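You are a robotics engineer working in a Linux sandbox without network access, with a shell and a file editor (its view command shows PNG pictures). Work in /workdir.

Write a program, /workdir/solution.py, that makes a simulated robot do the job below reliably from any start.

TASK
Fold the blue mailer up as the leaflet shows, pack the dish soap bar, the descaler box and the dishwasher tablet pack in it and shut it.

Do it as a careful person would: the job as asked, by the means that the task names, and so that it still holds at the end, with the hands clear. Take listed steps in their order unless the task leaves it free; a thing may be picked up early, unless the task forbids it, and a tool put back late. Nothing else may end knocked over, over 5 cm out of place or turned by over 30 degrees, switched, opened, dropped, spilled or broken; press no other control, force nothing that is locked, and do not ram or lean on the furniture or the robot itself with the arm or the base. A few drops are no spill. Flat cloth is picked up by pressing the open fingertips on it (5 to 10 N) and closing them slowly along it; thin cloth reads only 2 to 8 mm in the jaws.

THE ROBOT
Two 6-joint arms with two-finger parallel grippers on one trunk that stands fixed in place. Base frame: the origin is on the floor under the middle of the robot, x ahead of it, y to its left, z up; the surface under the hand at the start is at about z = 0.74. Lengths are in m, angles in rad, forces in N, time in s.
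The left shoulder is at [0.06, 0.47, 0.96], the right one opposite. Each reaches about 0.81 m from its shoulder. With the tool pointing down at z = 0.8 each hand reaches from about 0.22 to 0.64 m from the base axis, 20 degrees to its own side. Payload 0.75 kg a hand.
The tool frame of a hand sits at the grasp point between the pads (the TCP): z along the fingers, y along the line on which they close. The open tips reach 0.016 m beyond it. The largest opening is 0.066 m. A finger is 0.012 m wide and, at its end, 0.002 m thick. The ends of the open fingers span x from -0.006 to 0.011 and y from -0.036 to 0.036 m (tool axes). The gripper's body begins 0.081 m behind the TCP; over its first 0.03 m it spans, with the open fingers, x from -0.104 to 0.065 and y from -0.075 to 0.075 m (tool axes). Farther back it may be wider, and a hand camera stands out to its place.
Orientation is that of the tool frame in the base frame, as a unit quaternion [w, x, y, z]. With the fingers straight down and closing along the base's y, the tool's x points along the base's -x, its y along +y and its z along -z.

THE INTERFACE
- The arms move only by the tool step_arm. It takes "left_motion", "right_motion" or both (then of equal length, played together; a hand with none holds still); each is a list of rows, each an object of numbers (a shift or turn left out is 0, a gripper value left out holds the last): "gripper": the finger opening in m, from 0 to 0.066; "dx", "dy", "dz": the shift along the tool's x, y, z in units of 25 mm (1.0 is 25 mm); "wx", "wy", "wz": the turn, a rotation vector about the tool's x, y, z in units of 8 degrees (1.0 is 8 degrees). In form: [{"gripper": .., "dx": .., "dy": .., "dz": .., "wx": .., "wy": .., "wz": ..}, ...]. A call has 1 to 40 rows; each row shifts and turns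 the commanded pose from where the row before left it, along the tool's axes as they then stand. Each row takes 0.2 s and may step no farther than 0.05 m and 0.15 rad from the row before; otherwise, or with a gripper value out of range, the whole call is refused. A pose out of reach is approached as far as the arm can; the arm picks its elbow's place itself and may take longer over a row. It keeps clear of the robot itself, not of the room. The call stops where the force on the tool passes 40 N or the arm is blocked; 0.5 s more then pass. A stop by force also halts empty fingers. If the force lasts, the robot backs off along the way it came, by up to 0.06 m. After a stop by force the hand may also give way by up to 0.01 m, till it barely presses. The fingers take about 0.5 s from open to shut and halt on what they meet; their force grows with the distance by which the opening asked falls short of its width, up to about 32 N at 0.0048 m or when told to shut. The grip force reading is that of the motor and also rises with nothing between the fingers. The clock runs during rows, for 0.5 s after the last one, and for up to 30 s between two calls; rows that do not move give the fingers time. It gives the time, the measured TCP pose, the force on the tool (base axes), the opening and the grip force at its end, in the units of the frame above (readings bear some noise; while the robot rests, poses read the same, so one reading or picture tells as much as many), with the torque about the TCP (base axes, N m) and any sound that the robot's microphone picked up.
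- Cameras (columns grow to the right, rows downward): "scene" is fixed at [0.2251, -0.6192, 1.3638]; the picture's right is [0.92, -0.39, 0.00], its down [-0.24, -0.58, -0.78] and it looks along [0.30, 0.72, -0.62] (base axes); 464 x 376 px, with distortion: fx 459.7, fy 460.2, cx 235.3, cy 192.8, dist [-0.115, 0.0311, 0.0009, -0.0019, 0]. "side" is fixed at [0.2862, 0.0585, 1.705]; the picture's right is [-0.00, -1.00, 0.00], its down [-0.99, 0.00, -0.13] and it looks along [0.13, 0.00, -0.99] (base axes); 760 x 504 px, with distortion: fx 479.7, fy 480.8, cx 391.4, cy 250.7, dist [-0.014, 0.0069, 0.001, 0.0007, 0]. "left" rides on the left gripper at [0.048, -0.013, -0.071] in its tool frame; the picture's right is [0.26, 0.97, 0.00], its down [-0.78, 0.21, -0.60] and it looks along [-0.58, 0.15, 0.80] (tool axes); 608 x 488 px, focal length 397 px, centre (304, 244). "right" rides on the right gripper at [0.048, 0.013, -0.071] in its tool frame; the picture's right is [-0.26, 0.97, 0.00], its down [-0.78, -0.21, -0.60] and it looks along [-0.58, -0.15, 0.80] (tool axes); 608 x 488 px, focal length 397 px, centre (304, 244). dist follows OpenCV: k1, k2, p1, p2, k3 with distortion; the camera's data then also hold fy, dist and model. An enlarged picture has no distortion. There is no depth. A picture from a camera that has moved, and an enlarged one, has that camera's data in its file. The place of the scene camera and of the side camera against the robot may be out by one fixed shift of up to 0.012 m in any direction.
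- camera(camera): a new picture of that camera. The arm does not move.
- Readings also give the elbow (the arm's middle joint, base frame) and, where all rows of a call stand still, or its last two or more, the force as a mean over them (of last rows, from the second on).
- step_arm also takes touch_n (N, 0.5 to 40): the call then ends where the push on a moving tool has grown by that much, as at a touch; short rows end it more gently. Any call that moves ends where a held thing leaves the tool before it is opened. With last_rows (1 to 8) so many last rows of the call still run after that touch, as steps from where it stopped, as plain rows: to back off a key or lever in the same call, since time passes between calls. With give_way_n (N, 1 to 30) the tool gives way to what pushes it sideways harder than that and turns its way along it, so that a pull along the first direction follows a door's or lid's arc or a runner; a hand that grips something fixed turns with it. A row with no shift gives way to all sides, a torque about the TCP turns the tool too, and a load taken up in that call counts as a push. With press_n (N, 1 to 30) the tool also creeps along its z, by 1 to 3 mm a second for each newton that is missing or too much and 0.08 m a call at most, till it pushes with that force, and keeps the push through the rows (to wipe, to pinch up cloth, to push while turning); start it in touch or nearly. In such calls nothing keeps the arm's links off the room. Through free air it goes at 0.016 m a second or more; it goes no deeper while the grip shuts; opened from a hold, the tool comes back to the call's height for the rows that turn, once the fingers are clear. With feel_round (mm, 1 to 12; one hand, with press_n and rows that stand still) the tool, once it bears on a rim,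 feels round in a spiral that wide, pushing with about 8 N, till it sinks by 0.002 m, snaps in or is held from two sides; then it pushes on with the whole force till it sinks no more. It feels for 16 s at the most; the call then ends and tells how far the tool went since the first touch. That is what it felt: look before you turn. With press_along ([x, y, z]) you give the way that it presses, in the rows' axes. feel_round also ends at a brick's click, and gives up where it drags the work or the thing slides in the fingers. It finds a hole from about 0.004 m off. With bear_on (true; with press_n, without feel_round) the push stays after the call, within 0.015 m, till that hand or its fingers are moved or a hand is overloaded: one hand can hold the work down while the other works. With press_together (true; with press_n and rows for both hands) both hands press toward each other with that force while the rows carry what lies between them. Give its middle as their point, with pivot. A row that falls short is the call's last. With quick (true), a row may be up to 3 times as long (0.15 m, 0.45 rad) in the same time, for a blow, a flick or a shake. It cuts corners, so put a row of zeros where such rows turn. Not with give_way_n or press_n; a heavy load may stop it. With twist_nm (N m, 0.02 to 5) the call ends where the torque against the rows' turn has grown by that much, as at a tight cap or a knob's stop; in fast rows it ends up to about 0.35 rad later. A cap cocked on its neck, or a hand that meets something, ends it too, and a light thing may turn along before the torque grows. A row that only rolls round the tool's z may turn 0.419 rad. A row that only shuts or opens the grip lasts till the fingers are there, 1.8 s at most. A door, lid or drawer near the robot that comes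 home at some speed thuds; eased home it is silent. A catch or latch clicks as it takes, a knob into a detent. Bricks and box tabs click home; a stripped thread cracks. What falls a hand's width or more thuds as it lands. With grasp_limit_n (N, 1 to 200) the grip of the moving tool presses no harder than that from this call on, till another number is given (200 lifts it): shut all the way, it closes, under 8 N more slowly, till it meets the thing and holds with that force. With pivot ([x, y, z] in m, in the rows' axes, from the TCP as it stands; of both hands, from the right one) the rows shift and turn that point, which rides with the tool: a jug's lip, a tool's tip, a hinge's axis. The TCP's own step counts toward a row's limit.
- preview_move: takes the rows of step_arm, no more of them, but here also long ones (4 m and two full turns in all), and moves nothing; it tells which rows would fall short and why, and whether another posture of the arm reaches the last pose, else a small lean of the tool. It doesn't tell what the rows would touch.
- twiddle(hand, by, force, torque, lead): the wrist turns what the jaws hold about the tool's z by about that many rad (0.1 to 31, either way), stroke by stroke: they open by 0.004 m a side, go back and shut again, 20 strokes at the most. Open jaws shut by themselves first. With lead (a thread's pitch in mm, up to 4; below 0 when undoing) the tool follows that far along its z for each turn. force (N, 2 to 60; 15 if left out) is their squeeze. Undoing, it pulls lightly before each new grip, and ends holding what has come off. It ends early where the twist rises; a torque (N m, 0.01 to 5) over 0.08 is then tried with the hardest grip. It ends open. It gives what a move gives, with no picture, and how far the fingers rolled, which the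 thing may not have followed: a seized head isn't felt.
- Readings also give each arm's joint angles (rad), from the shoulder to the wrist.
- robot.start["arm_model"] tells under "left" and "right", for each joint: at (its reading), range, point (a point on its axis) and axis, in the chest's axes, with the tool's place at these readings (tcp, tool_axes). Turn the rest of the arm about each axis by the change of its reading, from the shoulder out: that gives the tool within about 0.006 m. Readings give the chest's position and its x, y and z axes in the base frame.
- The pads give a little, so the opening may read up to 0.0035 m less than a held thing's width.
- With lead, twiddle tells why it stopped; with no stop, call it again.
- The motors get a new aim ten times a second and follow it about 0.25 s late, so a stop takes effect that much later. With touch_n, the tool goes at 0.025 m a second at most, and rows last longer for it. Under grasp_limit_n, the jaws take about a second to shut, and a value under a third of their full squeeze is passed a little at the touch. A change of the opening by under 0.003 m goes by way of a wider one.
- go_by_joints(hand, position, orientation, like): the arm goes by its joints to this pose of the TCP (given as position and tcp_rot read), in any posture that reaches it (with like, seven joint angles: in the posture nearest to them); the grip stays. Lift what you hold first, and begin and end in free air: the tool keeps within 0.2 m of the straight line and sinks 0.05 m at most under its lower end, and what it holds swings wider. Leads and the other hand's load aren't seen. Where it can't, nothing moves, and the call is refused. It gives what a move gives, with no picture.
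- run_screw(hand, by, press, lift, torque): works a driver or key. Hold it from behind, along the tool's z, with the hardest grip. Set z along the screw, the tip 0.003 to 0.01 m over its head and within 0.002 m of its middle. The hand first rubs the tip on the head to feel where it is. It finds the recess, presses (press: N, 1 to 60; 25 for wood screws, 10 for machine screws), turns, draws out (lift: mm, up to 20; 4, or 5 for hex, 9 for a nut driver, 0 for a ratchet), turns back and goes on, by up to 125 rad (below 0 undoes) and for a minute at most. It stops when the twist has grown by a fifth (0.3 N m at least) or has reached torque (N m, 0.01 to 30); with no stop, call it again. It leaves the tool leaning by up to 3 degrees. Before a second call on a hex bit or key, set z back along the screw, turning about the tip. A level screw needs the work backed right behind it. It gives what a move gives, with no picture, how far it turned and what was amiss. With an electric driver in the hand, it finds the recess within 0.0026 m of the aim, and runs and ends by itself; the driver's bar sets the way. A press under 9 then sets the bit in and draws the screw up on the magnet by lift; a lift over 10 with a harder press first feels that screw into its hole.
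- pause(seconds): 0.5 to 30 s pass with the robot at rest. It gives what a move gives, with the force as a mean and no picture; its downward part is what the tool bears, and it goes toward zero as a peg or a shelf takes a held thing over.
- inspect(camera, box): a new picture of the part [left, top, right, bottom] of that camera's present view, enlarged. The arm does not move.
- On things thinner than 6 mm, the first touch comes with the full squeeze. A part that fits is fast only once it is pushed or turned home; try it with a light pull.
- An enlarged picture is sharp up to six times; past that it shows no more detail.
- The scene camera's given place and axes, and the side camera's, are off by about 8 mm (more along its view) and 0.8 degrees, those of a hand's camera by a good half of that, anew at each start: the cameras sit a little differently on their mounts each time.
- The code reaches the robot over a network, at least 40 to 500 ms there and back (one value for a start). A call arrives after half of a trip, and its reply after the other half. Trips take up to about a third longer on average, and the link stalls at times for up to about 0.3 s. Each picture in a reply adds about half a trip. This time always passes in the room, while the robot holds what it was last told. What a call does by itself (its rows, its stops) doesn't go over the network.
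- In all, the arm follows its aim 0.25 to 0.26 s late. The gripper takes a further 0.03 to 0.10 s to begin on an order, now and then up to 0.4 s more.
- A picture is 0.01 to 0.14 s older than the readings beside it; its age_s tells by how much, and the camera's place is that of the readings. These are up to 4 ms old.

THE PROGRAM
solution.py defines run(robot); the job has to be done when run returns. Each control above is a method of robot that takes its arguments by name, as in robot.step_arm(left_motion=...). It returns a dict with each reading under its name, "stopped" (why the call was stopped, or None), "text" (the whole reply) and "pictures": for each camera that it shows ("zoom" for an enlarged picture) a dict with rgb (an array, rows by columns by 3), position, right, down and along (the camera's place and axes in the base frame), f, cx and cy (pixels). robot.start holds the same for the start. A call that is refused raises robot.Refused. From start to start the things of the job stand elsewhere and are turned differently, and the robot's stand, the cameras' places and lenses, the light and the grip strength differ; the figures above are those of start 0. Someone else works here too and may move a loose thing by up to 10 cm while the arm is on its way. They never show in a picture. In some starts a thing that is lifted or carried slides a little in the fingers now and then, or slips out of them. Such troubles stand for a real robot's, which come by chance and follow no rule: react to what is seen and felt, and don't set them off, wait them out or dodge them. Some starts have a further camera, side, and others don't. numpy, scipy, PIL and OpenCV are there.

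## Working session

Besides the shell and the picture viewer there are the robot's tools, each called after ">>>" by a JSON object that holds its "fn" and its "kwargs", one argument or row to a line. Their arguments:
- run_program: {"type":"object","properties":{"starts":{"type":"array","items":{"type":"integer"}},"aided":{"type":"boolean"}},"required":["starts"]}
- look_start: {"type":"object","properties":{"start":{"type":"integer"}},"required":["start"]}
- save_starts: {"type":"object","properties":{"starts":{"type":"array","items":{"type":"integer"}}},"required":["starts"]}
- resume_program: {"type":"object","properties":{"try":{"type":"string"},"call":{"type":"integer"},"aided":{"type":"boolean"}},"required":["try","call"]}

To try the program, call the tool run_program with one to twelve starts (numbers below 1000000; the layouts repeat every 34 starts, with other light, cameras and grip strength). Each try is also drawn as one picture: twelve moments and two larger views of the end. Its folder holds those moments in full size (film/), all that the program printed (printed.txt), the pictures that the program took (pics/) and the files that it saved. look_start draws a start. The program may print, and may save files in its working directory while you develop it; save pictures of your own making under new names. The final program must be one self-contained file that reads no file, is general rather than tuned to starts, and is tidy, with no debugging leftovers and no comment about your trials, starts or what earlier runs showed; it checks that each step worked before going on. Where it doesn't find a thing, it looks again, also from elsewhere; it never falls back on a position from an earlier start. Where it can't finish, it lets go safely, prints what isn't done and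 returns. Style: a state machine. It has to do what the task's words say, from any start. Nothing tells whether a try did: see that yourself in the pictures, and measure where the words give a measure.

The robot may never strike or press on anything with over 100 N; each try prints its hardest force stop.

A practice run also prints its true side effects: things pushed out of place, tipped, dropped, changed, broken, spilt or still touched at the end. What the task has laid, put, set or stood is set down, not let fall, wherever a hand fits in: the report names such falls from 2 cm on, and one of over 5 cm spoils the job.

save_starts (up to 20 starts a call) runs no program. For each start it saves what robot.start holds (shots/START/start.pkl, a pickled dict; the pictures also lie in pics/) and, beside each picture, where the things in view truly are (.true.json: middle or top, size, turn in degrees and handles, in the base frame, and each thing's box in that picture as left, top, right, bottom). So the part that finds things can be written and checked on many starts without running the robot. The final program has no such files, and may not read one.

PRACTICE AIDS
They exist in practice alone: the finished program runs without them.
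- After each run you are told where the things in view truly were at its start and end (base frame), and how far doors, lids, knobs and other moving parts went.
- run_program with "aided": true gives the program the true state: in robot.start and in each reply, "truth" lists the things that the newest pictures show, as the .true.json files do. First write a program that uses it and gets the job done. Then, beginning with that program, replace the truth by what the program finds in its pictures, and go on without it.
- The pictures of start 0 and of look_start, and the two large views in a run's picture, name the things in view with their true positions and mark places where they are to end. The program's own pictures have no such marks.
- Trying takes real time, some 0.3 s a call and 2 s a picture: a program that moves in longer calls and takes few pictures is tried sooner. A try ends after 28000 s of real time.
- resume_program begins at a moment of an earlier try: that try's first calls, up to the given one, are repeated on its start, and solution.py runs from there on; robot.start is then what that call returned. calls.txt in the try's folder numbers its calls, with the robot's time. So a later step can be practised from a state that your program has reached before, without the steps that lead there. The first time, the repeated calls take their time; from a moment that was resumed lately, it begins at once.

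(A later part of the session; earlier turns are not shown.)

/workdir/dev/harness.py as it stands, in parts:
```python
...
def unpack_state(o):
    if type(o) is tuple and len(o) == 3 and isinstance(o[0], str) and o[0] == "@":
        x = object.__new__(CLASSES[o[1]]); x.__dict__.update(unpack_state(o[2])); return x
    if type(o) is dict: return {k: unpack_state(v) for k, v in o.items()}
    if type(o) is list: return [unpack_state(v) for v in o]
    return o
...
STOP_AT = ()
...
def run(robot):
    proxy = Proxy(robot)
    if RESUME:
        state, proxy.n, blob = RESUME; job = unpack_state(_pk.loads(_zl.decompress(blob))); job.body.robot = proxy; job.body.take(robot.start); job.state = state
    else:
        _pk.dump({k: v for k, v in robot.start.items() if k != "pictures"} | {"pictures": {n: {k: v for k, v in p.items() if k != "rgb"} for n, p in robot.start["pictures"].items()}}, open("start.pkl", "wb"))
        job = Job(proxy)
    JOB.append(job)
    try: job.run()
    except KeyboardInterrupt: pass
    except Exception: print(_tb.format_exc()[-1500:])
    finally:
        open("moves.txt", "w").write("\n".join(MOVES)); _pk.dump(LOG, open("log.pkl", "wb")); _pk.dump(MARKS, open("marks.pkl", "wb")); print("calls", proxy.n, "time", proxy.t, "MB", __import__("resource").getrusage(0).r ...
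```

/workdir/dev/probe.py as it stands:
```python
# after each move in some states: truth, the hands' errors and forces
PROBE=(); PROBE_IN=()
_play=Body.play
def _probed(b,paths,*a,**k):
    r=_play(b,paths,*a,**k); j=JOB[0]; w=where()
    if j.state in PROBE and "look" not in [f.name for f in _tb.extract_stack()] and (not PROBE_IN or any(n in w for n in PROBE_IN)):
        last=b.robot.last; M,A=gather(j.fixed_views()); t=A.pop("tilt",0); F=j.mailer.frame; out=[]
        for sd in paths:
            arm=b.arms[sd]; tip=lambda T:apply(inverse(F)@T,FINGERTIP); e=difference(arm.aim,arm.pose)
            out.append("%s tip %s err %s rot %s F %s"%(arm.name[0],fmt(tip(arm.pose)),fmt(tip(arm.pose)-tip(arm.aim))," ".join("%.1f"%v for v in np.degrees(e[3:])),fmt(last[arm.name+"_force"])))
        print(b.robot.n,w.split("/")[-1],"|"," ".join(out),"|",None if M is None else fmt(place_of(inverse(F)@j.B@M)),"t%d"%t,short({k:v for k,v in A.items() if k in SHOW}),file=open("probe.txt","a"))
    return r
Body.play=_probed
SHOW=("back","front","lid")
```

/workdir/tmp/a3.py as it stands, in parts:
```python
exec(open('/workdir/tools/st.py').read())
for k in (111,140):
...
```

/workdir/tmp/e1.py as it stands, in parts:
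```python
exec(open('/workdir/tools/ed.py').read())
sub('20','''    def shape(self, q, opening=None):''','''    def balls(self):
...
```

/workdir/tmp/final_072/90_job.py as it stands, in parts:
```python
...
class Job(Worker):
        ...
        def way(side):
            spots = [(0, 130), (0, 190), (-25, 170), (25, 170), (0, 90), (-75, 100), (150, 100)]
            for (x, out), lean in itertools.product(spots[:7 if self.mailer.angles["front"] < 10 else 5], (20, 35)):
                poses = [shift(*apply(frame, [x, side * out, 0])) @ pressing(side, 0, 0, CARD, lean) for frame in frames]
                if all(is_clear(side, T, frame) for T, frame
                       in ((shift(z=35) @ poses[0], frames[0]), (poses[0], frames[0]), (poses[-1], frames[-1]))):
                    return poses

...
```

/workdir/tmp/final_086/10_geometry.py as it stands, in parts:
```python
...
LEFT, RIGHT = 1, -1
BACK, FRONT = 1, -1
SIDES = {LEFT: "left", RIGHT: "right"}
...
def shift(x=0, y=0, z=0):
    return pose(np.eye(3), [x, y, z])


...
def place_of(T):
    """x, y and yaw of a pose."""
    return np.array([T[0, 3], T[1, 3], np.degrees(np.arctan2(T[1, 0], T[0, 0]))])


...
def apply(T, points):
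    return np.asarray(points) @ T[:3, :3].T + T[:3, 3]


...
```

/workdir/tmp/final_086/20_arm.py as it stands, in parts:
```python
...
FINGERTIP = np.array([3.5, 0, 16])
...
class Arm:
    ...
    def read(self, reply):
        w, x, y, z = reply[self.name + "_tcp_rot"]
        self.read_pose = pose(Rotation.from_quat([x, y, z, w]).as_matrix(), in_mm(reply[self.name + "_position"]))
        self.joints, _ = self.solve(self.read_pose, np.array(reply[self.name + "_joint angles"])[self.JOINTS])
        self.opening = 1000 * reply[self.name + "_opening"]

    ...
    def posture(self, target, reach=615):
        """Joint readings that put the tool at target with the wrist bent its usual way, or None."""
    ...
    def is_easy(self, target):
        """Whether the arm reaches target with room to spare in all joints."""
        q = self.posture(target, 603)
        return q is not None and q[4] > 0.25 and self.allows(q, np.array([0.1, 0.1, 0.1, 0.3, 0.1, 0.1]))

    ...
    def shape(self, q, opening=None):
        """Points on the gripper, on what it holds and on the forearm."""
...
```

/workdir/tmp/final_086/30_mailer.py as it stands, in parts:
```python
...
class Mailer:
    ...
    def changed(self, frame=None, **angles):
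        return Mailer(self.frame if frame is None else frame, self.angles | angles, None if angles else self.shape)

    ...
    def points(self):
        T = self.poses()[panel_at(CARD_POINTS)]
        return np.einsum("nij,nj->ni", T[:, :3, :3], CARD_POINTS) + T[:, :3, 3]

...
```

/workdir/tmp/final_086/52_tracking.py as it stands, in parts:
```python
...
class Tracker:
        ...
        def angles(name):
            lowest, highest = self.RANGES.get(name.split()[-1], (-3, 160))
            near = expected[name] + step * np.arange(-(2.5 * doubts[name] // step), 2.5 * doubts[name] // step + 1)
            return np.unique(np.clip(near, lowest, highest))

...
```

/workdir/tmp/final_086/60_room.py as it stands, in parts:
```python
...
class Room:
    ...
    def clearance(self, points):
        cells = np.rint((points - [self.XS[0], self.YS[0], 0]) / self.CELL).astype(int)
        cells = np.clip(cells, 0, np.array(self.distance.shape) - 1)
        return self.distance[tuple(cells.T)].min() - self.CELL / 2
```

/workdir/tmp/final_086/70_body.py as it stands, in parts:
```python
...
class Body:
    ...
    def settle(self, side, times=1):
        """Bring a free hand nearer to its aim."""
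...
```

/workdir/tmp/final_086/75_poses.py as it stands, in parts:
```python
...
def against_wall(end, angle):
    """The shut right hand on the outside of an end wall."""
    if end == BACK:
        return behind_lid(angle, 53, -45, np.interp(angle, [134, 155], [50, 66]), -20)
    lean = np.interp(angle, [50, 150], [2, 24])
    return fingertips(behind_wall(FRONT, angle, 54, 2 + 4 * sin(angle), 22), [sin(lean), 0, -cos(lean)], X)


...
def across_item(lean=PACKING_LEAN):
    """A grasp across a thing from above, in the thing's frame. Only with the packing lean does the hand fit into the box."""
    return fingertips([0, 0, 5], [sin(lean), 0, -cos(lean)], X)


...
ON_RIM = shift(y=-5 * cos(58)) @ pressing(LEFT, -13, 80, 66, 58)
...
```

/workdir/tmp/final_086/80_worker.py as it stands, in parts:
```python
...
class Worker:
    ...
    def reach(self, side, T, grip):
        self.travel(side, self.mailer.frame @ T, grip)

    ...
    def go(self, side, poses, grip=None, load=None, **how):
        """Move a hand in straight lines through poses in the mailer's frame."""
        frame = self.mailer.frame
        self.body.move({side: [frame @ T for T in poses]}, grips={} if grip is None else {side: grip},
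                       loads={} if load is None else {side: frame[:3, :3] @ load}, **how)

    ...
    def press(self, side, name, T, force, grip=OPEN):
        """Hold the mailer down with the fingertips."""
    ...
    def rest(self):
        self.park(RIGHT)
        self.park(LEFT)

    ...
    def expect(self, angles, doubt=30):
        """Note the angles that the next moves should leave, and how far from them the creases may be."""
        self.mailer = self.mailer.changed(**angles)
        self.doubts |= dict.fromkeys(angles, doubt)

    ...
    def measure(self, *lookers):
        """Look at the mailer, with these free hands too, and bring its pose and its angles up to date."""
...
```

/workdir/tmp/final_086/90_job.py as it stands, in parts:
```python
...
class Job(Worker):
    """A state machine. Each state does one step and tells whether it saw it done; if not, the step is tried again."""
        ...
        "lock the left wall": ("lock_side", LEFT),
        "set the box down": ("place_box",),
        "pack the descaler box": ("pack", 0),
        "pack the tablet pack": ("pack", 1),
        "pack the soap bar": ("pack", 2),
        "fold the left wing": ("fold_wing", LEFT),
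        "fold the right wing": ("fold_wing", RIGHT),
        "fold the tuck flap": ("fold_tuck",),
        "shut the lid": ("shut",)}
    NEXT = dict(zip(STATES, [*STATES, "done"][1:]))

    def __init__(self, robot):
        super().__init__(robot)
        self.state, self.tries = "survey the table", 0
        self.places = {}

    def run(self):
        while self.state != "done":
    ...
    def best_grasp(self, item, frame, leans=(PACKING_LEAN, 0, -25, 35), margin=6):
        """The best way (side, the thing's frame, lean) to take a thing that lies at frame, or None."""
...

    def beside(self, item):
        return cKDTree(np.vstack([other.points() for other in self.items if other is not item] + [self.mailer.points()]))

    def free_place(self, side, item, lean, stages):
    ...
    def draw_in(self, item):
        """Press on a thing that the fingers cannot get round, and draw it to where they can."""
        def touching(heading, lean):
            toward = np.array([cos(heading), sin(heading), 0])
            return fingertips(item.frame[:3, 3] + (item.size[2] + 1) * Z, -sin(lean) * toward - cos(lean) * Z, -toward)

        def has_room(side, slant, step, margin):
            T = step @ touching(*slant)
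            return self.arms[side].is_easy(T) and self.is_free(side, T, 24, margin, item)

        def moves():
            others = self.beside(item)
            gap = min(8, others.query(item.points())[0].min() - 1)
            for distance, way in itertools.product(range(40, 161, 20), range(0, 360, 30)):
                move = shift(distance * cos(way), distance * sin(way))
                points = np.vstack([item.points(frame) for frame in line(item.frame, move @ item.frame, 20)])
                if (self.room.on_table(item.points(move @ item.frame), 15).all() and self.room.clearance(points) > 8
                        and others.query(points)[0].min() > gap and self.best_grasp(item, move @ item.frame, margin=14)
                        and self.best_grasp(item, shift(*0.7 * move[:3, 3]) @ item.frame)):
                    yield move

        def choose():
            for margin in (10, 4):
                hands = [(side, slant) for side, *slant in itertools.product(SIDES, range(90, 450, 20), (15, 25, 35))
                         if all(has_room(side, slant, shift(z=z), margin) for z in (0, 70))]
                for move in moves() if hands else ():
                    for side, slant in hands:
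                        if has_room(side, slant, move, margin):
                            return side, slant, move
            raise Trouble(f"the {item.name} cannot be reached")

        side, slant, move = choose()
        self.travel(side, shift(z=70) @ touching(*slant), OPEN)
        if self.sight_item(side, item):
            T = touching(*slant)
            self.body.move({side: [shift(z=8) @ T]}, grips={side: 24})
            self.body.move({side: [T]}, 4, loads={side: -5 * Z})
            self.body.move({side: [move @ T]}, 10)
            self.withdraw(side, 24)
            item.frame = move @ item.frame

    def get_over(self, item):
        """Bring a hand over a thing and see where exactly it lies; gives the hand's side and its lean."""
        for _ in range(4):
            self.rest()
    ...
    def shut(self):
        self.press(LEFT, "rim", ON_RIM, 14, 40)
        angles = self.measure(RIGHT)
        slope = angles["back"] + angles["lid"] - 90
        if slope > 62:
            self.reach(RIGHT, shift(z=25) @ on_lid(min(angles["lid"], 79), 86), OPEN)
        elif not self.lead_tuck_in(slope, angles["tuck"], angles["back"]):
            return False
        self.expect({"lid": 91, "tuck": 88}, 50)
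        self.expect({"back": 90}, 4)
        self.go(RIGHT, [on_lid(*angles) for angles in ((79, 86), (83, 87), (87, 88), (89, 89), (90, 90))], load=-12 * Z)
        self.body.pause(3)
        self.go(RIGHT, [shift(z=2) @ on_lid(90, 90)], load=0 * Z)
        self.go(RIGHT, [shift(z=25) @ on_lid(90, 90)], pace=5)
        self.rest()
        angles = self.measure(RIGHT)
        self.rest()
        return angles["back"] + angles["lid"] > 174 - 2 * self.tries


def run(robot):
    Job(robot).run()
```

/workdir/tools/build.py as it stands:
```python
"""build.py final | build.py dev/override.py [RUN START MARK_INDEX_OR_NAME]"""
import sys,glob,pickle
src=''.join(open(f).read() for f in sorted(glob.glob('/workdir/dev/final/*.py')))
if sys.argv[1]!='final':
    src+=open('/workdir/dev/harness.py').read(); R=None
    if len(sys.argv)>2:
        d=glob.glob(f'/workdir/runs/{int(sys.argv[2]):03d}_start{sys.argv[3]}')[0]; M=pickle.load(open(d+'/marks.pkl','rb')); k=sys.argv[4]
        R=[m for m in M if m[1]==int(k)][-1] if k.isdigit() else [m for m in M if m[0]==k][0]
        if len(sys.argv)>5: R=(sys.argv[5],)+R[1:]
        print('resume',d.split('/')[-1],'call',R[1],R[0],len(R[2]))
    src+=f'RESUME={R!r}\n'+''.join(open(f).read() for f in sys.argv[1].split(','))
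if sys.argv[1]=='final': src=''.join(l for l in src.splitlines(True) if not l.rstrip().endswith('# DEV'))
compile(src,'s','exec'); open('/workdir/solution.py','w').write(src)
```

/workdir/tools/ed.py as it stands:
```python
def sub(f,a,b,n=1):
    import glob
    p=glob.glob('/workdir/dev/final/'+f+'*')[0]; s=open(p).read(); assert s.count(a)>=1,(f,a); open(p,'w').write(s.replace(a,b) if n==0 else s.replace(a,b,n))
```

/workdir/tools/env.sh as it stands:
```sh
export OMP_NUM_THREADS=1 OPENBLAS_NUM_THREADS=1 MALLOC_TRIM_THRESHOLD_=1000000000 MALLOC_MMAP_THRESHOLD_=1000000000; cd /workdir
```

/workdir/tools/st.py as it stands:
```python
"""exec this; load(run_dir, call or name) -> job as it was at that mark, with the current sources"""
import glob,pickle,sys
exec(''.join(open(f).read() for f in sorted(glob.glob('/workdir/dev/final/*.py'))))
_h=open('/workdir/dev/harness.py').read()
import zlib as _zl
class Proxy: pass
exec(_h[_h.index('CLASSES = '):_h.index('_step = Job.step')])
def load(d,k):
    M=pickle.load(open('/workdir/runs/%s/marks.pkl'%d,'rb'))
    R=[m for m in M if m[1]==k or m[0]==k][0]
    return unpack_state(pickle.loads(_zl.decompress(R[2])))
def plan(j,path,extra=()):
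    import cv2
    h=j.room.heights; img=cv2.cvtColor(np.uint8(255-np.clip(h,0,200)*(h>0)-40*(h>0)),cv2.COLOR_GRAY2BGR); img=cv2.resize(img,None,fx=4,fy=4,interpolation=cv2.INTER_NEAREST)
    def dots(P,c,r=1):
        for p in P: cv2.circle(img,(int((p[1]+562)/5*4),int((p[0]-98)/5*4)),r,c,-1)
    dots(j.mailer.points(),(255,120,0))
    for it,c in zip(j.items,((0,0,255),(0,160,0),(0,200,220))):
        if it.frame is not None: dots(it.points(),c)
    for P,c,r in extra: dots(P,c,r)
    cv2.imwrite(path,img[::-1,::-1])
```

```bash
cd /workdir && sed -n 1,30p dev/final/75_poses.py; sed -n 155,245p dev/final/75_poses.py
```

```text
# ---------------------------------------------------------------- poses of a hand, in the mailer's frame

PACKING_LEAN = 15
OVER_ITEM = shift(x=30, z=-95)


def fingertips(point, direction, across, offset=0):
    """The tool pose that puts the shut fingertips, or the tip of one open finger at an offset, at a point."""
    axes = axes_from(direction, np.asarray(across, float))
    return pose(axes, point - axes @ (FINGERTIP + offset * Y))


def from_side(side, point, dip, housing=BACK, veer=0, roll=0, offset=0):
    """A hand that points inward and down; a positive offset names its lower finger, a negative one the upper."""
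    direction = [sin(veer) * cos(dip), -side * cos(veer) * cos(dip), -sin(dip)]
    axes = axes_from(direction, -housing * np.array([cos(veer), side * sin(veer), 0]))
    return fingertips(point, direction, axes @ [cos(roll), side * sin(roll), 0], side * housing * offset)


def pressing(side, x, out, z, lean):
    """An open hand that leans outward, with both fingertips on a level face."""
    return fingertips([x, side * out, z + 5 * sin(lean)], [0, -side * sin(lean), -cos(lean)], side * Y)


def behind_wall(end, angle, radius, gap, y):
    """A point outside an end wall that stands at an angle."""
    return np.array([end * (HALF_DEPTH + radius * cos(angle) + gap * sin(angle)), y,
                     CARD / 2 + radius * sin(angle) - gap * cos(angle)])



def behind_wing(side, angle):
    """A shut hand just outside a wing of the upright lid."""
    touch = np.clip(angle / 15, 0, 1)
    point = [46.6 - 38 * sin(angle) + (6 - 9 * touch) * cos(angle),
             side * (WING_CREASE + 38 * cos(angle) + (3 - 4 * touch) * sin(angle)), 114]
    return from_side(side, point, 15, FRONT, np.interp(angle, [0, 120], [-10, 16]), 10)


def way_to_wing(side):
    return shift(20, 45 * side, 10) @ behind_wing(side, -20)


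def astride(x, z, opening, pitch, lean=16):
    """The right hand from above, open along x, with its rear fingertip at x and z."""
    direction = turn(Y, -pitch)[:3, :3] @ [0, sin(lean), -cos(lean)]
    middle = np.array([x, -8, z]) - opening / 2 * np.array([cos(pitch), 0, sin(pitch)]) - 5 * sin(lean) * direction
    return fingertips(middle, direction, -Y)


def astride_tuck(slope, tuck, opening=43, back=85):
    """The front fingertip on the tuck flap and the rear one over the lid, which has come down by slope from upright."""
    radius, pitch = (np.interp(slope, [0, 14, 30, 45, 57, 69], values)
                     for values in ([42, 42, 41, 39, 36, 32], [0, 12, 22, 28, 31, 33]))
    T = panel_poses({"back": back, "lid": slope + 90 - back, "tuck": tuck})["tuck"]
    x, _, z = apply(T, [TUCK_CREASE + radius, 0, -CARD / 2])
    return astride(x + opening * cos(pitch), z + opening * sin(pitch), opening, pitch)


def on_lid(lid, back, opening=OPEN, pitch=0, radius=58):
    x, _, z = apply(panel_poses({"back": back, "lid": lid})["lid"], [HALF_DEPTH + WALL + radius, 0, -CARD / 2])
    return astride(x, z, opening, pitch)


ON_BASE = pressing(LEFT, 6, 5, CARD, 28)
ON_LEFT_FLAP = pressing(LEFT, 0, 138, CARD, 38)
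ON_RIM = shift(y=-5 * cos(58)) @ pressing(LEFT, -13, 80, 66, 58)


def stage_poses():
    """For each stage of the work, the poses (side, pose, opening) at which the hands need the most room."""
    stages = {}
    for end in (FRONT, BACK):
        stages["lift " + ENDS[end]] = [(LEFT, ON_BASE, OPEN), (LEFT, on_end_wall(end), 30)] + [(RIGHT, T, OPEN) for T in (
            prying(end, 133, 5), prying(end, 105, 3), *[under_wall(end, a, 74) for a in (2, 50, 80)],
            under_wall(end, 17, 150))]
    stages["stand back"] = [(LEFT, ON_LEFT_FLAP, OPEN)] + [(RIGHT, T, 0) for T in (
        behind_lid(16, out=160), behind_lid(16), behind_lid(35), behind_lid(55), behind_lid(40, 85, 160, 42),
        *down_the_lid(), against_wall(BACK, 157))]
    stages["stand front"] = [(LEFT, ON_LEFT_FLAP, OPEN)] + [(RIGHT, against_wall(FRONT, angle), 0) for angle in (25, 155)]
    closing = [(RIGHT, on_front_wall(RIGHT, 87), 0), (LEFT, on_tuck(LEFT, 82), 0), (LEFT, ON_RIM, 40),
               (RIGHT, shift(z=30) @ astride_tuck(0, 40, 54), 54), (RIGHT, astride_tuck(69, 104), 43)]
    for side in (RIGHT, LEFT):
        ears = [T for end in ENDS for T in way_to_ear(side, end) + [behind_ear(side, end, a) for a in (-15, 15, 45, 90, 142)]]
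        flap = [*way_under_flap(side)[:2], at_flap(side, (200, 130), 33, OPEN / 2), at_flap(side, (192, 98), 68, -OPEN / 2),
                *rolling_in(side), across_side_wall(side, 12)]
        stages[SIDES[side]] = ([(-side, tilted(side, share) @ on_front_wall(-side, 87), 0) for share in (0, 1)]
                               + [(side, T, 0) for T in ears + squeezing_in(side)[-1:]] + [(side, T, OPEN) for T in flap])
        closing += [(side, on_tuck(side) @ shift(z=-back), 50) for back in (0, 100)]
        closing += [(side, T, 0) for T in (way_to_wing(side), *[behind_wing(side, a) for a in (30, 120, 170)])]
        closing += [(side, shift(x, 0, z) @ across_item(), 50) for x, z in ((2, 3), (2, 90), (-23, 115))]
    stages["right"] += [(RIGHT, beside_lid(x, out), OPEN) for x, out in ((105, 135), (24, 52))]
    stages["right"] += [(LEFT, ON_LEFT_FLAP, OPEN)]
    stages["left"] += [(LEFT, on_front_wall(LEFT, 87), 0)]
    return stages | {"closing": closing}


STAGES = stage_poses()
FLAT_STAGES = list(STAGES)[:4]


def thinned(points):
    return points[np.unique(points // 14, axis=0, return_index=True)[1]]


def hands_in(stage):
    return thinned(np.vstack([apply(T, hand_points(side, grip)) for side, T, grip in STAGES[stage]]))


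def card_in(stage):
    back = {"lift front": 0, "lift back": 0, "stand back": 20}.get(stage, 85)
    return thinned(Mailer(np.eye(4), {"back": back}).points())


def viewpoint(arm, direction, housing, target, distance):
    """A pose whose camera sees target from a distance, clear of the fingers; directions are (ahead, inward, up)."""
    mirror = np.array([1, -arm.side, 1])
    axes = axes_from(mirror * direction, -mirror * housing)
    eye = target - distance * axes @ arm.camera[:3, :3] @ unit([0, -0.15, 1])
    return pose(axes, eye - axes @ arm.camera[:3, 3])
```

```bash
cd /workdir && . tools/env.sh && grep -n "def against_wall" -A6 dev/final/75_poses.py && python3 - <<'EOF'
import pickle,glob
out=[]
for f in sorted(glob.glob('runs/07[57]_*/log.pkl')+glob.glob('runs/08[036]*/log.pkl')):
    E=[e for e in pickle.load(open(f,'rb')) if e['kind']=='track' and e['state']=='shut the lid']
    if E and 'front' in E[-1]['true'][1]: e=E[-1]; out.append('%.0f/%.0f'%(e['result'][1]['front'],e['true'][1]['front']))
print(' '.join(out))
EOF
cat > tmp/a4.py <<'EOF'
exec(open('/workdir/tools/st.py').read())
for d in ('086_start239','086_start241','083_start245','083_start232'):
  j=load(d,'shut the lid'); j.mailer=j.mailer.changed(lid=91,tuck=88,back=91,front=80); F=j.mailer.frame
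  L=j.arms[LEFT]; left=cKDTree(L.shape(L.posture(F@ON_RIM),40)); box=cKDTree(j.mailer.changed(front=100).points())
  for T in (shift(z=60)@against_wall(FRONT,62),against_wall(FRONT,62),against_wall(FRONT,92)):
    q=j.arms[RIGHT].posture(F@T); P=j.arms[RIGHT].shape(q,0)
    print(d,np.round(apply(T,FINGERTIP)),T[:3,2].round(2),j.arms[RIGHT].is_easy(F@T),'left %.0f box %.0f room %.0f'%(left.query(P)[0].min(),box.query(P)[0].min(),j.room.clearance(P)))
EOF
python3 tmp/a4.py
```

```text
57:def against_wall(end, angle):
58-    """The shut right hand on the outside of an end wall."""
59-    if end == BACK:
60-        return behind_lid(angle, 53, -45, np.interp(angle, [134, 155], [50, 66]), -20)
61-    lean = np.interp(angle, [50, 150], [2, 24])
62-    return fingertips(behind_wall(FRONT, angle, 54, 2 + 4 * sin(angle), 22), [sin(lean), 0, -cos(lean)], X)
63-
86/86 82/82 85/85 81/81 85/84 85/85 86/86 86/86 84/84 87/85 84/84 85/85 89/88 87/87 86/86 81/81 87/87 85/85 85/85 86/86 85/85 86/85 85/84 84/84 86/86 85/84 85/84 87/87 79/78 86/86 85/85 84/85 86/86 85/85 84/84 85/85 87/87 86/86
086_start239 [-76.  22. 106.] [ 0.08  0.   -1.  ] True left 39 box 54 room 100
086_start239 [-76.  22.  46.] [ 0.08  0.   -1.  ] True left 30 box 26 room 48
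086_start239 [-50.  22.  56.] [ 0.19  0.   -0.98] True left 31 box 2 room 44
086_start241 [-76.  22. 106.] [ 0.08  0.   -1.  ] True left 39 box 54 room 92
086_start241 [-76.  22.  46.] [ 0.08  0.   -1.  ] True left 30 box 26 room 48
086_start241 [-50.  22.  56.] [ 0.19  0.   -0.98] True left 31 box 2 room 42
083_start245 [-76.  22. 106.] [ 0.08  0.   -1.  ] True left 39 box 54 room 64
083_start245 [-76.  22.  46.] [ 0.08  0.   -1.  ] True left 30 box 27 room 38
083_start245 [-50.  22.  56.] [ 0.19  0.   -0.98] True left 31 box 2 room 42
083_start232 [-76.  22. 106.] [ 0.08  0.   -1.  ] True left 39 box 54 room 82
083_start232 [-76.  22.  46.] [ 0.08  0.   -1.  ] True left 30 box 27 room 48
083_start232 [-50.  22.  56.] [ 0.19  0.   -0.98] True left 31 box 2 room 42
```

```bash
cd /workdir && . tools/env.sh && python3 - <<'EOF'
exec(open('/workdir/tools/ed.py').read())
sub('90','''        "shut the lid": ("shut",)}
''','''        "shut the lid": ("shut",),
        "square the front wall": ("square_front_wall",)}
''')
sub('90','''        return angles["back"] + angles["lid"] > 174 - 2 * self.tries
''','''        return angles["back"] + angles["lid"] > 174 - 2 * self.tries

    def square_front_wall(self):
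        """Push the front wall back if it has given way to the tuck flap."""
        on_wall = partial(against_wall, FRONT)
        if self.mailer.angles["front"] < 84:
            self.press(LEFT, "rim", ON_RIM, 14, 40)
            self.reach(RIGHT, shift(z=60) @ on_wall(62), 0)
            self.go(RIGHT, [on_wall(62)])
            self.body.settle(RIGHT)
            self.expect({"front": 87}, 8)
            self.go(RIGHT, [on_wall(91)] * 3, pace=4, load=2 * X)
            self.go(RIGHT, [on_wall(65), shift(z=60) @ on_wall(65)], load=0 * Z)
            self.rest()
            self.measure(RIGHT)
            self.rest()
        return self.mailer.angles["front"] >= 84 - 2 * self.tries
''')
sub('90','''    def beside(self, item):
        return cKDTree(np.vstack([other.points() for other in self.items if other is not item] + [self.mailer.points()]))
''','''    def beside(self, item, with_mailer=True):
        things = [other for other in self.items if other is not item] + [self.mailer] * with_mailer
        return cKDTree(np.vstack([thing.points() for thing in things]))
''')
sub('90','''        """Press on a thing that the fingers cannot get round, and draw it to where they can."""
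''','''        """Press on a thing that the fingers cannot get round, and draw it to where they can; if need be, against the mailer."""
''')
sub('90','''        def moves():
            others = self.beside(item)
''','''        def moves(others):
''')
sub('90','''            for margin in (10, 4):
                hands = [(side, slant) for side, *slant in itertools.product(SIDES, range(90, 450, 20), (15, 25, 35))
                         if all(has_room(side, slant, shift(z=z), margin) for z in (0, 70))]
                for move in moves() if hands else ():
''','''            for margin, others in ((10, self.beside(item)), (4, self.beside(item)), (4, self.beside(item, False))):
                hands = [(side, (heading, lean)) for lean, side, heading in itertools.product((15, 25, 35, 45), SIDES, range(90, 450, 10))
                         if all(has_room(side, (heading, lean), shift(z=z), margin) for z in (0, 70))]
                for move in moves(others) if hands else ():
''')
sub('90','''            item.frame = move @ item.frame

    def get_over''','''            item.frame = move @ item.frame
            self.rest()
            self.measure(side)

    def get_over''')
EOF
python3 tools/mc.py 1 only; cat > tmp/a5.py <<'EOF'
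exec(open('/workdir/tools/st.py').read())
import time
j=load('086_start249',56); it=j.items[0]
def tr(s,side,T,g):
    f=sys._getframe(1).f_locals; print(f['side'],f['slant'],f['move'][:2,3],time.time()-t); sys.exit()
Job.travel=tr; t=time.time(); j.draw_in(it)
EOF
python3 tmp/a5.py
cat > dev/t.py <<'EOF'
PROBE=(); STOP_AT=("calibrate",)
EOF
python3 tools/build.py dev/aid.py,dev/probe.py,dev/t.py 86 249 56
```

```text
32 [(('lay ', 'draw'), 42), (('lay ', 'stuck'), 2), (('pack', 'draw'), 50), (('pack', 'stuck'), 5)] slowest 3 s
11l0(635,14) 3p2(645,130) 30p0(636,267) 5l0(643,0) 9p2(714,186) 9p2(695,145) 20p2(685,227)
-1 (240, 45) [-60.         103.92304845] 0.34805870056152344
resume 086_start249 call 56 lay the blank straight 138410
```

>>> {"fn": "resume_program", "kwargs": {
  "try": "086_start249",
  "call": 56,
  "aided": true
}}

```text
start 249: the program ran to its end; ended at 227 s after 77 calls; force stops 0; side effects: none; picture: runs/087_start249/film.png
truly, at the start (base frame, m): blue mailer middle [0.354, -0.131, 0.741], turned -105.0 degrees; dish soap bar middle [0.408, 0.202, 0.749], turned -9.0 degrees; blue mailer inside top [0.358, -0.132, 0.743], turned -105.0 degrees; descaler box middle [0.59, 0.037, 0.748], turned 111.0 degrees; dishwasher tablet pack middle [0.507, -0.372, 0.748], turned 18.0 degrees; blue mailer right lid wing middle [0.476, -0.261, 0.741], turned to 0.0 degrees (shut 90.0, open 0.0); blue mailer right back ear middle [0.401, -0.246, 0.741], turned to 0.0 degrees (shut 90.0, open 0.0); blue mailer right inner wall middle [0.306, -0.308, 0.741], turned to -0.0 degrees (shut 90.0, open 0.0); blue mailer right wall top middle [0.315, -0.275, 0.741], turned to -0.0 degrees (shut 90.0, open 0.0); blue mailer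 left inner wall middle [0.401, 0.047, 0.741], turned to -0.0 degrees (shut 90.0, open 0.0); blue mailer left wall top middle [0.393, 0.014, 0.741], turned to -0.0 degrees (shut 90.0, open 0.0); blue mailer right outer wall middle [0.324, -0.242, 0.741], turned to -0.0 degrees (shut 90.0, open 0.0); blue mailer left front ear middle [0.307, -0.015, 0.741], turned to -0.0 degrees (shut 90.0, open 0.0); blue mailer left outer wall middle [0.384, -0.02, 0.741], turned to -0.0 degrees (shut 90.0, open 0.0); blue mailer lid middle [0.501, -0.17, 0.741], turned to -0.0 degrees (shut 90.0, open 0.0); blue mailer back wall middle [0.428, -0.151, 0.741], turned to -0.0 degrees (shut 90.0, open 0.0)
truly, at the end (base frame, m): blue mailer middle [0.354, -0.131, 0.741], turned -105.0 degrees; dish soap bar middle [0.408, 0.202, 0.749], turned -9.0 degrees; blue mailer inside top [0.358, -0.132, 0.743], turned -105.0 degrees; descaler box middle [0.52, 0.026, 0.748], turned 122.0 degrees; dishwasher tablet pack middle [0.507, -0.372, 0.748], turned 18.0 degrees; vent tube middle [0.422, 0.325, 0.8], turned -90.0 degrees; blue mailer right inner wall middle [0.306, -0.308, 0.741], turned to -0.0 degrees (shut 90.0, open 0.0); blue mailer right wall top middle [0.315, -0.275, 0.741], turned to -0.0 degrees (shut 90.0, open 0.0); blue mailer right back ear middle [0.401, -0.246, 0.741], turned to 0.0 degrees (shut 90.0, open 0.0); blue mailer right outer wall middle [0.324, -0.242, 0.741], turned to -0.0 degrees (shut 90.0, open 0.0); vent tube middle [0.492, 0.325, 0.8], turned -90.0 degrees; blue mailer right lid wing middle [0.476, -0.261, 0.741], turned to 0.0 degrees (shut 90.0, open 0.0); blue mailer right front ear middle [0.255, -0.207, 0.741], turned to -0.0 degrees (shut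 90.0, open 0.0); vent tube middle [0.562, 0.325, 0.8], turned -90.0 degrees; blue mailer back wall middle [0.428, -0.151, 0.741], turned to -0.0 degrees (shut 90.0, open 0.0); blue mailer lid middle [0.501, -0.17, 0.741], turned to -0.0 degrees (shut 90.0, open 0.0)
truly, parts that move: blue mailer right lid wing turns from 90 (shut) to 0 (open) degrees: 0 at the start, 0 to 0 on the way, 0 at the end; blue mailer right back ear turns from 90 (shut) to 0 (open) degrees: 0 at the start, 0 to 0 on the way, 0 at the end; blue mailer right inner wall turns from 90 (shut) to 0 (open) degrees: -0 at the start, -0 to -0 on the way, -0 at the end; blue mailer right wall top turns from 90 (shut) to 0 (open) degrees: -0 at the start, -0 to -0 on the way, -0 at the end; blue mailer left inner wall turns from 90 (shut) to 0 (open) degrees: -0 at the start, -0 to -0 on the way, -0 at the end; blue mailer left wall top turns from 90 (shut) to 0 (open) degrees: -0 at the start, -0 to -0 on the way, -0 at the end; blue mailer right outer wall turns from 90 (shut) to 0 (open) degrees: -0 at the start, -0 to -0 on the way, -0 at the end; blue mailer left front ear turns from 90 (shut) to 0 (open) degrees: -0 at the start, -0 to -0 on the way, -0 at the end
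lay the blank straight: a finger has come down on the descaler box
FAILED lay the blank straight 94
lay the blank straight: a finger has come down on the descaler box
FAILED lay the blank straight 111
lay the blank straight: a finger has come down on the descaler box
FAILED lay the blank straight 128
Not done: lay the blank straight, calibrate, lift the front wall, lift the back wall, stand the back wall up, stand the front wall up, fold the right ears in, raise the right wall, lock the right wall, fold the left ears in, raise the left wall, lock the left wall, set the box down, pack the descaler box, pack the tablet pack, pack the soap bar, fold the left wing, fold the right wing, fold the tuck flap, shut the lid, square the front wall
calls 133 time 227.4 MB 155
```

```bash
cd /workdir && . tools/env.sh && cat runs/087_start249/states.txt | cut -c1-200; awk '$1>=57 && $1<=105' runs/087_start249/moves.txt | grep -v recover | cut -c1-220; cat > tmp/a5.py <<'EOF'
exec(open('/workdir/tools/st.py').read())
j=load('087_start249',94); it=j.items[0]; print(place_of(it.frame)); side,way,lean=j.best_grasp(it,it.frame); print(side,place_of(way),lean,j.arms[side].posture(way@across_item(lean)).round(2))
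print(place_of(j.B), [ (a.offsets*57.3).round(1) for a in j.arms.values()])
EOF
python3 tmp/a5.py; ls runs/087_start249/pics | grep png | tr '\n' ' '
```

```text
lay blank straight #56 [near red 0.81]     FAILED 354 -131 -15  
lay blank straight #94      FAILED 354 -131 -15  
lay blank straight #111      FAILED 354 -131 -15  
57 95s get_over:2139 | L -105 446 252 e -1 2 -2 r0.4 F -1 1 1 g66 | R 64 -186 253 e -2 0 -2 r0.4 F -3 -0 -1 g66 | 
58 101s draw_in:2125 | L -105 446 252 e -2 1 -3 r0.5 F 0 -1 1 g66 | R 221 147 87 e -3 1 -1 r0.7 F -4 -3 2 g66 | 
60 102s draw_in:2128 | L -105 446 252 e -2 1 -3 r0.5 F -0 0 1 g66 | R 227 150 24 e 1 0 -2 r0.1 F -4 -3 3 g24 | 
61 104s draw_in:2129 | L -105 446 251 e -2 1 -3 r0.5 F -0 0 -0 g66 | R 227 151 19 e 2 1 1 r1.0 F -4 -2 8 g24 | 
62 107s draw_in:2130 | L -105 446 251 e -2 1 -3 r0.5 F -0 1 0 g66 | R 154 227 20 e 13 -8 2 r1.2 F -4 -6 9 g24 | 
63 113s draw_in:2131 | L -105 446 251 e -2 1 -4 r0.7 F 0 0 0 g66 | R -64 -145 163 e 2 -1 1 r0.3 F 2 2 -0 g24 | 
64 115s draw_in:2131 | L -105 446 251 e -2 1 -4 r0.7 F -0 0 1 g66 | R -61 -160 230 e 1 -1 2 r0.6 F -1 -0 -1 g24 | 
65 116s draw_in:2133 | L -105 446 250 e -2 1 -4 r0.7 F 1 0 0 g66 | R 69 -189 256 e 3 -2 2 r0.7 F -2 -1 -0 g66 | 
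66 119s draw_in:2134 | L -105 446 250 e -2 1 -4 r0.8 F -1 1 0 g66 | R 23 -178 144 e 1 0 -2 r0.5 F -0 1 1 g66 | 
68 122s draw_in:2134 | L -105 446 250 e -2 1 -4 r0.8 F -1 -0 1 g66 | R -68 -145 163 e -1 0 1 r0.5 F 3 1 -0 g66 | 
73 125s get_over:2139 | L -105 446 250 e -2 1 -4 r0.8 F -0 -0 0 g66 | R 68 -187 253 e 2 -0 -1 r0.3 F -2 -0 -1 g66 | 
74 128s get_over:2142 | L 99 290 79 e -3 0 1 r0.5 F -4 2 1 g66 | R 69 -187 254 e 2 -0 -1 r0.4 F -2 -0 -1 g66 | 
76 130s get_over:2139 | L 100 289 79 e -3 -1 1 r0.3 F -4 2 1 g66 | R 68 -187 254 e 2 -1 -0 r0.5 F -1 -1 -2 g66 | 
77 136s get_over:2142 | L 124 197 102 e -0 -0 -2 r0.6 F -6 6 -1 g66 | R 69 -187 255 e 3 -1 0 r0.6 F -2 -1 -0 g66 | 
79 138s pick_up:2154 | L 118 199 36 e 2 -0 0 r0.3 F 2 -0 1 g66 | R 69 -187 255 e 3 -0 0 r0.6 F -1 -0 1 g66 | 
80 139s pick_up:2155 | L 115 200 33 e -1 1 -3 r0.3 F 6 -6 -2 g66 | R 69 -187 255 e 3 -0 1 r0.6 F -1 0 -1 g66 | 
82 141s pick_up:2158 | L 122 195 6 e -0 1 1 r0.3 F -7 7 3 g66 | R 69 -187 255 e 3 -0 1 r0.6 F 0 -1 0 g66 | 
95 163s get_over:2139 | L -101 452 328 e 3 1 5 r1.0 F -0 -0 -2 g66 | R 66 -185 252 e -0 1 -2 r0.2 F -3 -2 -1 g66 | 
96 167s get_over:2142 | L 122 187 103 e -4 -4 -2 r0.6 F -5 5 -0 g66 | R 67 -185 253 e 0 1 -1 r0.4 F -2 -1 -1 g66 | 
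98 169s pick_up:2154 | L 116 200 36 e -0 1 -0 r0.3 F 2 -1 1 g66 | R 67 -185 253 e 1 1 -1 r0.4 F -2 -1 -0 g66 | 
99 171s pick_up:2158 | L 123 196 5 e 1 2 0 r0.4 F -7 6 3 g66 | R 67 -185 254 e 1 1 -1 r0.4 F -2 0 -1 g66 | 
[519.          25.92304845 -58.        ]
1 [519.          25.92304845 -58.        ] 15 [0.73 1.12 0.75 0.12 1.04 2.87]
[-2.35813706  2.23655682  0.01237052] [array([ 0.4, -0. , -0.2, -1.5, -0.5, -2.2]), array([ 0.1,  0.1,  0.1, -0.1,  1.2, -1.7])]
070_zoom.png 074_right.png 085_right.png 087_right.png 088_left.png 089_zoom.png 090_zoom.png 094_left.png 098_left.png 101_left.png 111_right.png 113_right.png 114_left.png 115_zoom.png 116_zoom.png 120_left.png 130_right.png 133_right.png 134_left.png 135_zoom.png 136_zoom.png 139_left.png 150_right.png 152_right.png 153_left.png 154_zoom.png 155_zoom.png 
```

```bash
cd /workdir && . tools/env.sh && python3 - <<'EOF'
exec(open('/workdir/tools/st.py').read())
j=load('086_start249',56); print('same arm objects after unpack:', j.arms[1] is j.body.arms[1])
p='/workdir/dev/harness.py'; s=open(p).read(); s=s.replace("job.body.robot = proxy;","job.body.robot = proxy; job.arms = job.body.arms;"); open(p,'w').write(s)
p='/workdir/tools/st.py'; s=open(p).read(); s=s.replace("    return unpack_state(pickle.loads(_zl.decompress(R[2])))","    j=unpack_state(pickle.loads(_zl.decompress(R[2]))); j.arms=j.body.arms; return j"); open(p,'w').write(s)
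EOF
python3 tools/build.py dev/aid.py,dev/probe.py,dev/t.py 86 249 56
```

```text
same arm objects after unpack: False
resume 086_start249 call 56 lay the blank straight 138410
```

>>> {"fn": "resume_program", "kwargs": {
  "try": "086_start249",
  "call": 56,
  "aided": true
}}

```text
start 249: the program ran to its end; ended at 219 s after 84 calls; force stops 0; side effects: none; picture: runs/088_start249/film.png
truly, at the start (base frame, m): blue mailer middle [0.354, -0.131, 0.741], turned -105.0 degrees; dish soap bar middle [0.408, 0.202, 0.749], turned -9.0 degrees; blue mailer inside top [0.358, -0.132, 0.743], turned -105.0 degrees; descaler box middle [0.59, 0.037, 0.748], turned 111.0 degrees; dishwasher tablet pack middle [0.507, -0.372, 0.748], turned 18.0 degrees; blue mailer right lid wing middle [0.476, -0.261, 0.741], turned to 0.0 degrees (shut 90.0, open 0.0); blue mailer right back ear middle [0.401, -0.246, 0.741], turned to 0.0 degrees (shut 90.0, open 0.0); blue mailer right inner wall middle [0.306, -0.308, 0.741], turned to -0.0 degrees (shut 90.0, open 0.0); blue mailer right wall top middle [0.315, -0.275, 0.741], turned to -0.0 degrees (shut 90.0, open 0.0); blue mailer left inner wall middle [0.401, 0.047, 0.741], turned to -0.0 degrees (shut 90.0, open 0.0); blue mailer left wall top middle [0.393, 0.014, 0.741], turned to -0.0 degrees (shut 90.0, open 0.0); blue mailer right outer wall middle [0.324, -0.242, 0.741], turned to -0.0 degrees (shut 90.0, open 0.0); blue mailer left front ear middle [0.307, -0.015, 0.741], turned to -0.0 degrees (shut 90.0, open 0.0); blue mailer left outer wall middle [0.384, -0.02, 0.741], turned to -0.0 degrees (shut 90.0, open 0.0); blue mailer lid middle [0.501, -0.17, 0.741], turned to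 -0.0 degrees (shut 90.0, open 0.0); blue mailer back wall middle [0.428, -0.151, 0.741], turned to -0.0 degrees (shut 90.0, open 0.0)
truly, at the end (base frame, m): blue mailer middle [0.378, -0.054, 0.742], turned -91.0 degrees; dish soap bar middle [0.303, 0.253, 0.749], turned 60.0 degrees; blue mailer inside top [0.382, -0.054, 0.743], turned -91.0 degrees; descaler box middle [0.613, 0.18, 0.748], turned 180.0 degrees; dishwasher tablet pack middle [0.507, -0.372, 0.748], turned 18.0 degrees; blue mailer right front ear middle [0.301, -0.153, 0.742], turned to 0.1 degrees (shut 90.0, open 0.0); vent tube middle [0.422, 0.325, 0.8], turned -90.0 degrees; blue mailer right wall top middle [0.376, -0.204, 0.742], turned to 1.2 degrees (shut 90.0, open 0.0); blue mailer right outer wall middle [0.376, -0.169, 0.742], turned to -0.0 degrees (shut 90.0, open 0.0); blue mailer right inner wall middle [0.375, -0.238, 0.742], turned to -0.0 degrees (shut 90.0, open 0.0); blue mailer front wall middle [0.301, -0.053, 0.742], turned to 0.4 degrees (shut 90.0, open 0.0); vent tube middle [0.492, 0.325, 0.8], turned -90.0 degrees; blue mailer right back ear middle [0.452, -0.155, 0.742], turned to 0.3 degrees (shut 90.0, open 0.0); vent tube middle [0.562, 0.325, 0.8], turned -90.0 degrees; bottle teat middle [0.402, 0.415, 0.758], turned -90.0 degrees; blue mailer back wall middle [0.455, -0.055, 0.742], turned to 0.1 degrees (shut 90.0, open 0.0)
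truly, parts that move: blue mailer right lid wing turns from 90 (shut) to 0 (open) degrees: 0 at the start, 0 to 0.2 on the way, 0.2 at the end; blue mailer right back ear turns from 90 (shut) to 0 (open) degrees: 0 at the start, 0 to 0.3 on the way, 0.3 at the end; blue mailer right inner wall turns from 90 (shut) to 0 (open) degrees: -0 at the start, -0 to -0 on the way, -0 at the end; blue mailer right wall top turns from 90 (shut) to 0 (open) degrees: -0 at the start, -0 to 1.2 on the way, 1.2 at the end; blue mailer left inner wall turns from 90 (shut) to 0 (open) degrees: -0 at the start, -0 to -0 on the way, 0 at the end; blue mailer left wall top turns from 90 (shut) to 0 (open) degrees: -0 at the start, -0 to 1.2 on the way, 0.4 at the end; blue mailer right outer wall turns from 90 (shut) to 0 (open) degrees: -0 at the start, -0.1 to -0 on the way, -0 at the end; blue mailer left front ear turns from 90 (shut) to 0 (open) degrees: -0 at the start, -0 to -0 on the way, 0 at the end
calls 140 time 217.6 MB 156
```

```bash
cd /workdir && . tools/env.sh && cat > dev/t.py <<'EOF'
SHOW=("back","front","lid","tuck","left wing","right wing")
PROBE=("square the front wall",); PROBE_IN=("square_front_wall",)
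_sq=Job.square_front_wall
def _sq2(s):
    if s.tries==0: s.mailer=s.mailer.changed(front=min(83.9,s.mailer.angles["front"]))
    return _sq(s)
Job.square_front_wall=_sq2
EOF
python3 tools/build.py dev/aid.py,dev/probe.py,dev/t.py 86 239 782
```

```text
resume 086_start239 call 782 shut the lid 203390
```

>>> {"fn": "resume_program", "kwargs": {
  "try": "086_start239",
  "call": 782,
  "aided": true
}}

```text
start 239: the program ran to its end; ended at 1485 s after 99 calls; force stops 0; side effects: none; picture: runs/089_start239/film.png
truly, at the start (base frame, m): blue mailer middle [0.297, 0.082, 0.741], turned -118.0 degrees; dish soap bar middle [0.368, 0.366, 0.749], turned 89.0 degrees; blue mailer inside top [0.3, 0.081, 0.743], turned -118.0 degrees; descaler box middle [0.473, 0.339, 0.748], turned -22.0 degrees; dishwasher tablet pack middle [0.28, -0.183, 0.748], turned 65.0 degrees; vent tube middle [0.392, 0.475, 0.8], turned -90.0 degrees; vent tube middle [0.462, 0.475, 0.8], turned -90.0 degrees; vent tube middle [0.322, 0.475, 0.8], turned -90.0 degrees; bottle teat middle [0.387, 0.565, 0.758], turned -90.0 degrees; bottle teat middle [0.472, 0.565, 0.758], turned -90.0 degrees; blue mailer right back ear middle [0.317, -0.041, 0.741], turned to 0.0 degrees (shut 90.0, open 0.0); blue mailer right lid wing middle [0.387, -0.072, 0.741], turned to 0.0 degrees (shut 90.0, open 0.0); bottle teat middle [0.302, 0.565, 0.758], turned -90.0 degrees; blue mailer back wall middle [0.365, 0.046, 0.741], turned to -0.0 degrees (shut 90.0, open 0.0); blue mailer lid middle [0.432, 0.011, 0.741], turned to -0.0 degrees (shut 90.0, open 0.0); blue mailer right outer wall middle [0.243, -0.019, 0.741], turned to -0.0 degrees (shut 90.0, open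 0.0)
truly, at the end (base frame, m): blue mailer middle [0.38, -0.028, 0.741], turned -82.0 degrees; dish soap bar middle [0.378, -0.029, 0.769], turned 7.0 degrees; blue mailer inside top [0.384, -0.028, 0.743], turned -82.0 degrees; descaler box middle [0.376, 0.009, 0.751], turned -173.0 degrees; dishwasher tablet pack middle [0.384, -0.049, 0.751], turned -173.0 degrees; vent tube middle [0.392, 0.475, 0.8], turned -90.0 degrees; vent tube middle [0.322, 0.475, 0.8], turned -90.0 degrees; vent tube middle [0.462, 0.475, 0.8], turned -90.0 degrees; blue mailer right wall top middle [0.391, -0.108, 0.805], turned to 82.8 degrees (shut 90.0, open 0.0); blue mailer right outer wall middle [0.391, -0.111, 0.773], turned to 89.6 degrees (shut 90.0, open 0.0); blue mailer right front ear middle [0.365, -0.111, 0.772], turned to 89.4 degrees (shut 90.0, open 0.0); blue mailer right inner wall middle [0.39, -0.104, 0.775], turned to 96.5 degrees (shut 90.0, open 0.0); blue mailer right lid wing middle [0.391, -0.096, 0.78], turned to 99.3 degrees (shut 90.0, open 0.0); blue mailer right back ear middle [0.415, -0.104, 0.771], turned to 89.4 degrees (shut 90.0, open 0.0); blue mailer left wall top middle [0.369, 0.051, 0.805], turned to 87.3 degrees (shut 90.0, open 0.0); bottle teat middle [0.387, 0.565, 0.758], turned -90.0 degrees
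truly, parts that move: blue mailer right back ear turns from 90 (shut) to 0 (open) degrees: 0 at the start, -45.6 to 139.2 on the way, 89.4 at the end; blue mailer right lid wing turns from 90 (shut) to 0 (open) degrees: 0 at the start, -0.2 to 172 on the way, 99.3 at the end; blue mailer back wall turns from 90 (shut) to 0 (open) degrees: -0 at the start, -0 to 154.1 on the way, 91.2 at the end; blue mailer lid turns from 90 (shut) to 0 (open) degrees: -0 at the start, -0.6 to 91.8 on the way, 91 at the end; blue mailer right outer wall turns from 90 (shut) to 0 (open) degrees: -0 at the start, -0.1 to 90.4 on the way, 89.6 at the end; blue mailer left outer wall turns from 90 (shut) to 0 (open) degrees: -0 at the start, -0.2 to 90.4 on the way, 89.6 at the end; blue mailer left front ear turns from 90 (shut) to 0 (open) degrees: -0 at the start, -45.1 to 141.6 on the way, 89.4 at the end; blue mailer front wall turns from 90 (shut) to 0 (open) degrees: 0 at the start, 0 to 153.8 on the way, 89.2 at the end
calls 881 time 1483.7 MB 157
```

```bash
cd /workdir && cut -c1-200 runs/089_start239/probe.txt; cut -c1-200 runs/089_start239/states.txt
```

```text
828 square_front_wall:2334 | l tip -15 78 103 err -2 1 -2 rot 0.6 0.3 -0.1 F -0 1 1 | -0 0 0 t0 ba91 fr84 lw99 li92 rw99 tu88
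835 square_front_wall:2334 | l tip -16 79 74 err -3 2 -3 rot 0.2 0.5 -0.2 F -2 2 2 | 1 1 0 t0 ba91 fr84 lw99 li92 rw99 tu88
838 square_front_wall:2334 | l tip -13 78 76 err -0 1 -2 rot 0.0 0.2 0.4 F 0 0 -2 | 1 1 0 t0 ba91 fr84 lw99 li92 rw99 tu88
841 square_front_wall:2334 | l tip -11 77 72 err 2 0 1 rot -0.2 -0.3 0.5 F -2 2 4 | 1 1 0 t0 ba91 fr84 lw99 li92 rw99 tu88
844 square_front_wall:2334 | l tip -14 77 71 err -1 0 0 rot 0.4 -1.0 -1.4 F -1 1 20 | 1 1 0 t0 ba91 fr84 lw99 li92 rw99 tu88
847 square_front_wall:2335 | r tip -80 22 106 err -5 -0 -1 rot 0.1 -0.0 0.0 F -2 -4 0 | 1 1 0 t0 ba91 fr84 lw99 li91 tu88
850 square_front_wall:2336 | r tip -79 22 46 err -4 -0 -1 rot -0.1 -0.2 0.6 F 0 0 0 | 1 1 0 t0 ba91 fr84 lw99 li91 tu88
853 square_front_wall:2337 | r tip -76 21 46 err -0 -1 -1 rot -0.3 0.0 -0.1 F -2 -4 1 | 1 1 0 t0 ba91 fr84 lw99 li91 tu88
856 square_front_wall:2339 | r tip -49 20 55 err 2 -2 -1 rot -0.3 -0.1 -0.0 F -4 -0 -2 | 6 2 3 t0 ba91 fr89 lw99 li91 rw99 tu88
859 square_front_wall:2340 | r tip -71 20 108 err 3 -2 0 rot -0.4 -0.0 -0.5 F -0 1 -2 | 7 2 3 t0 ba91 fr89 lw99 li91 tu88
862 square_front_wall:2341 | r tip -19 -299 257 err 4 -1 3 rot -0.2 0.0 0.1 F 3 1 -0 | 7 2 3 t0 ba91 fr89 lw99 li91 rw99 tu89
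865 square_front_wall:2341 | l tip -12 76 71 err 1 -1 1 rot -0.4 -0.4 0.0 F -0 2 2 | 8 1 4 t0 ba91 fr89 lw99 li91 rw99 tu89
868 square_front_wall:2341 | l tip -13 108 123 err 0 0 -1 rot 0.1 -0.1 0.3 F 2 -3 -2 | 8 1 4 t0 ba91 fr89 lw99 li91 rw99 tu89
871 square_front_wall:2341 | l tip 20 355 257 err -0 0 3 rot -0.3 -0.4 -0.1 F -0 0 -2 | 8 1 4 t0 rw99
881 square_front_wall:2343 | r tip -48 -295 256 err 3 0 1 rot 0.2 -0.3 -0.3 F 1 -0 -3 | 0 1 0 t0 rw99
shut lid #782      ok 373 -29 4  ba91 fr84 li92 rbe89 rfe89 ri97 ro90 rt83 rw99 tu88
square front wall #825      ok 380 -28 8  ba91 fr89 li91 rbe89 rfe89 ri96 ro90 rt83 rw99 tu89
```

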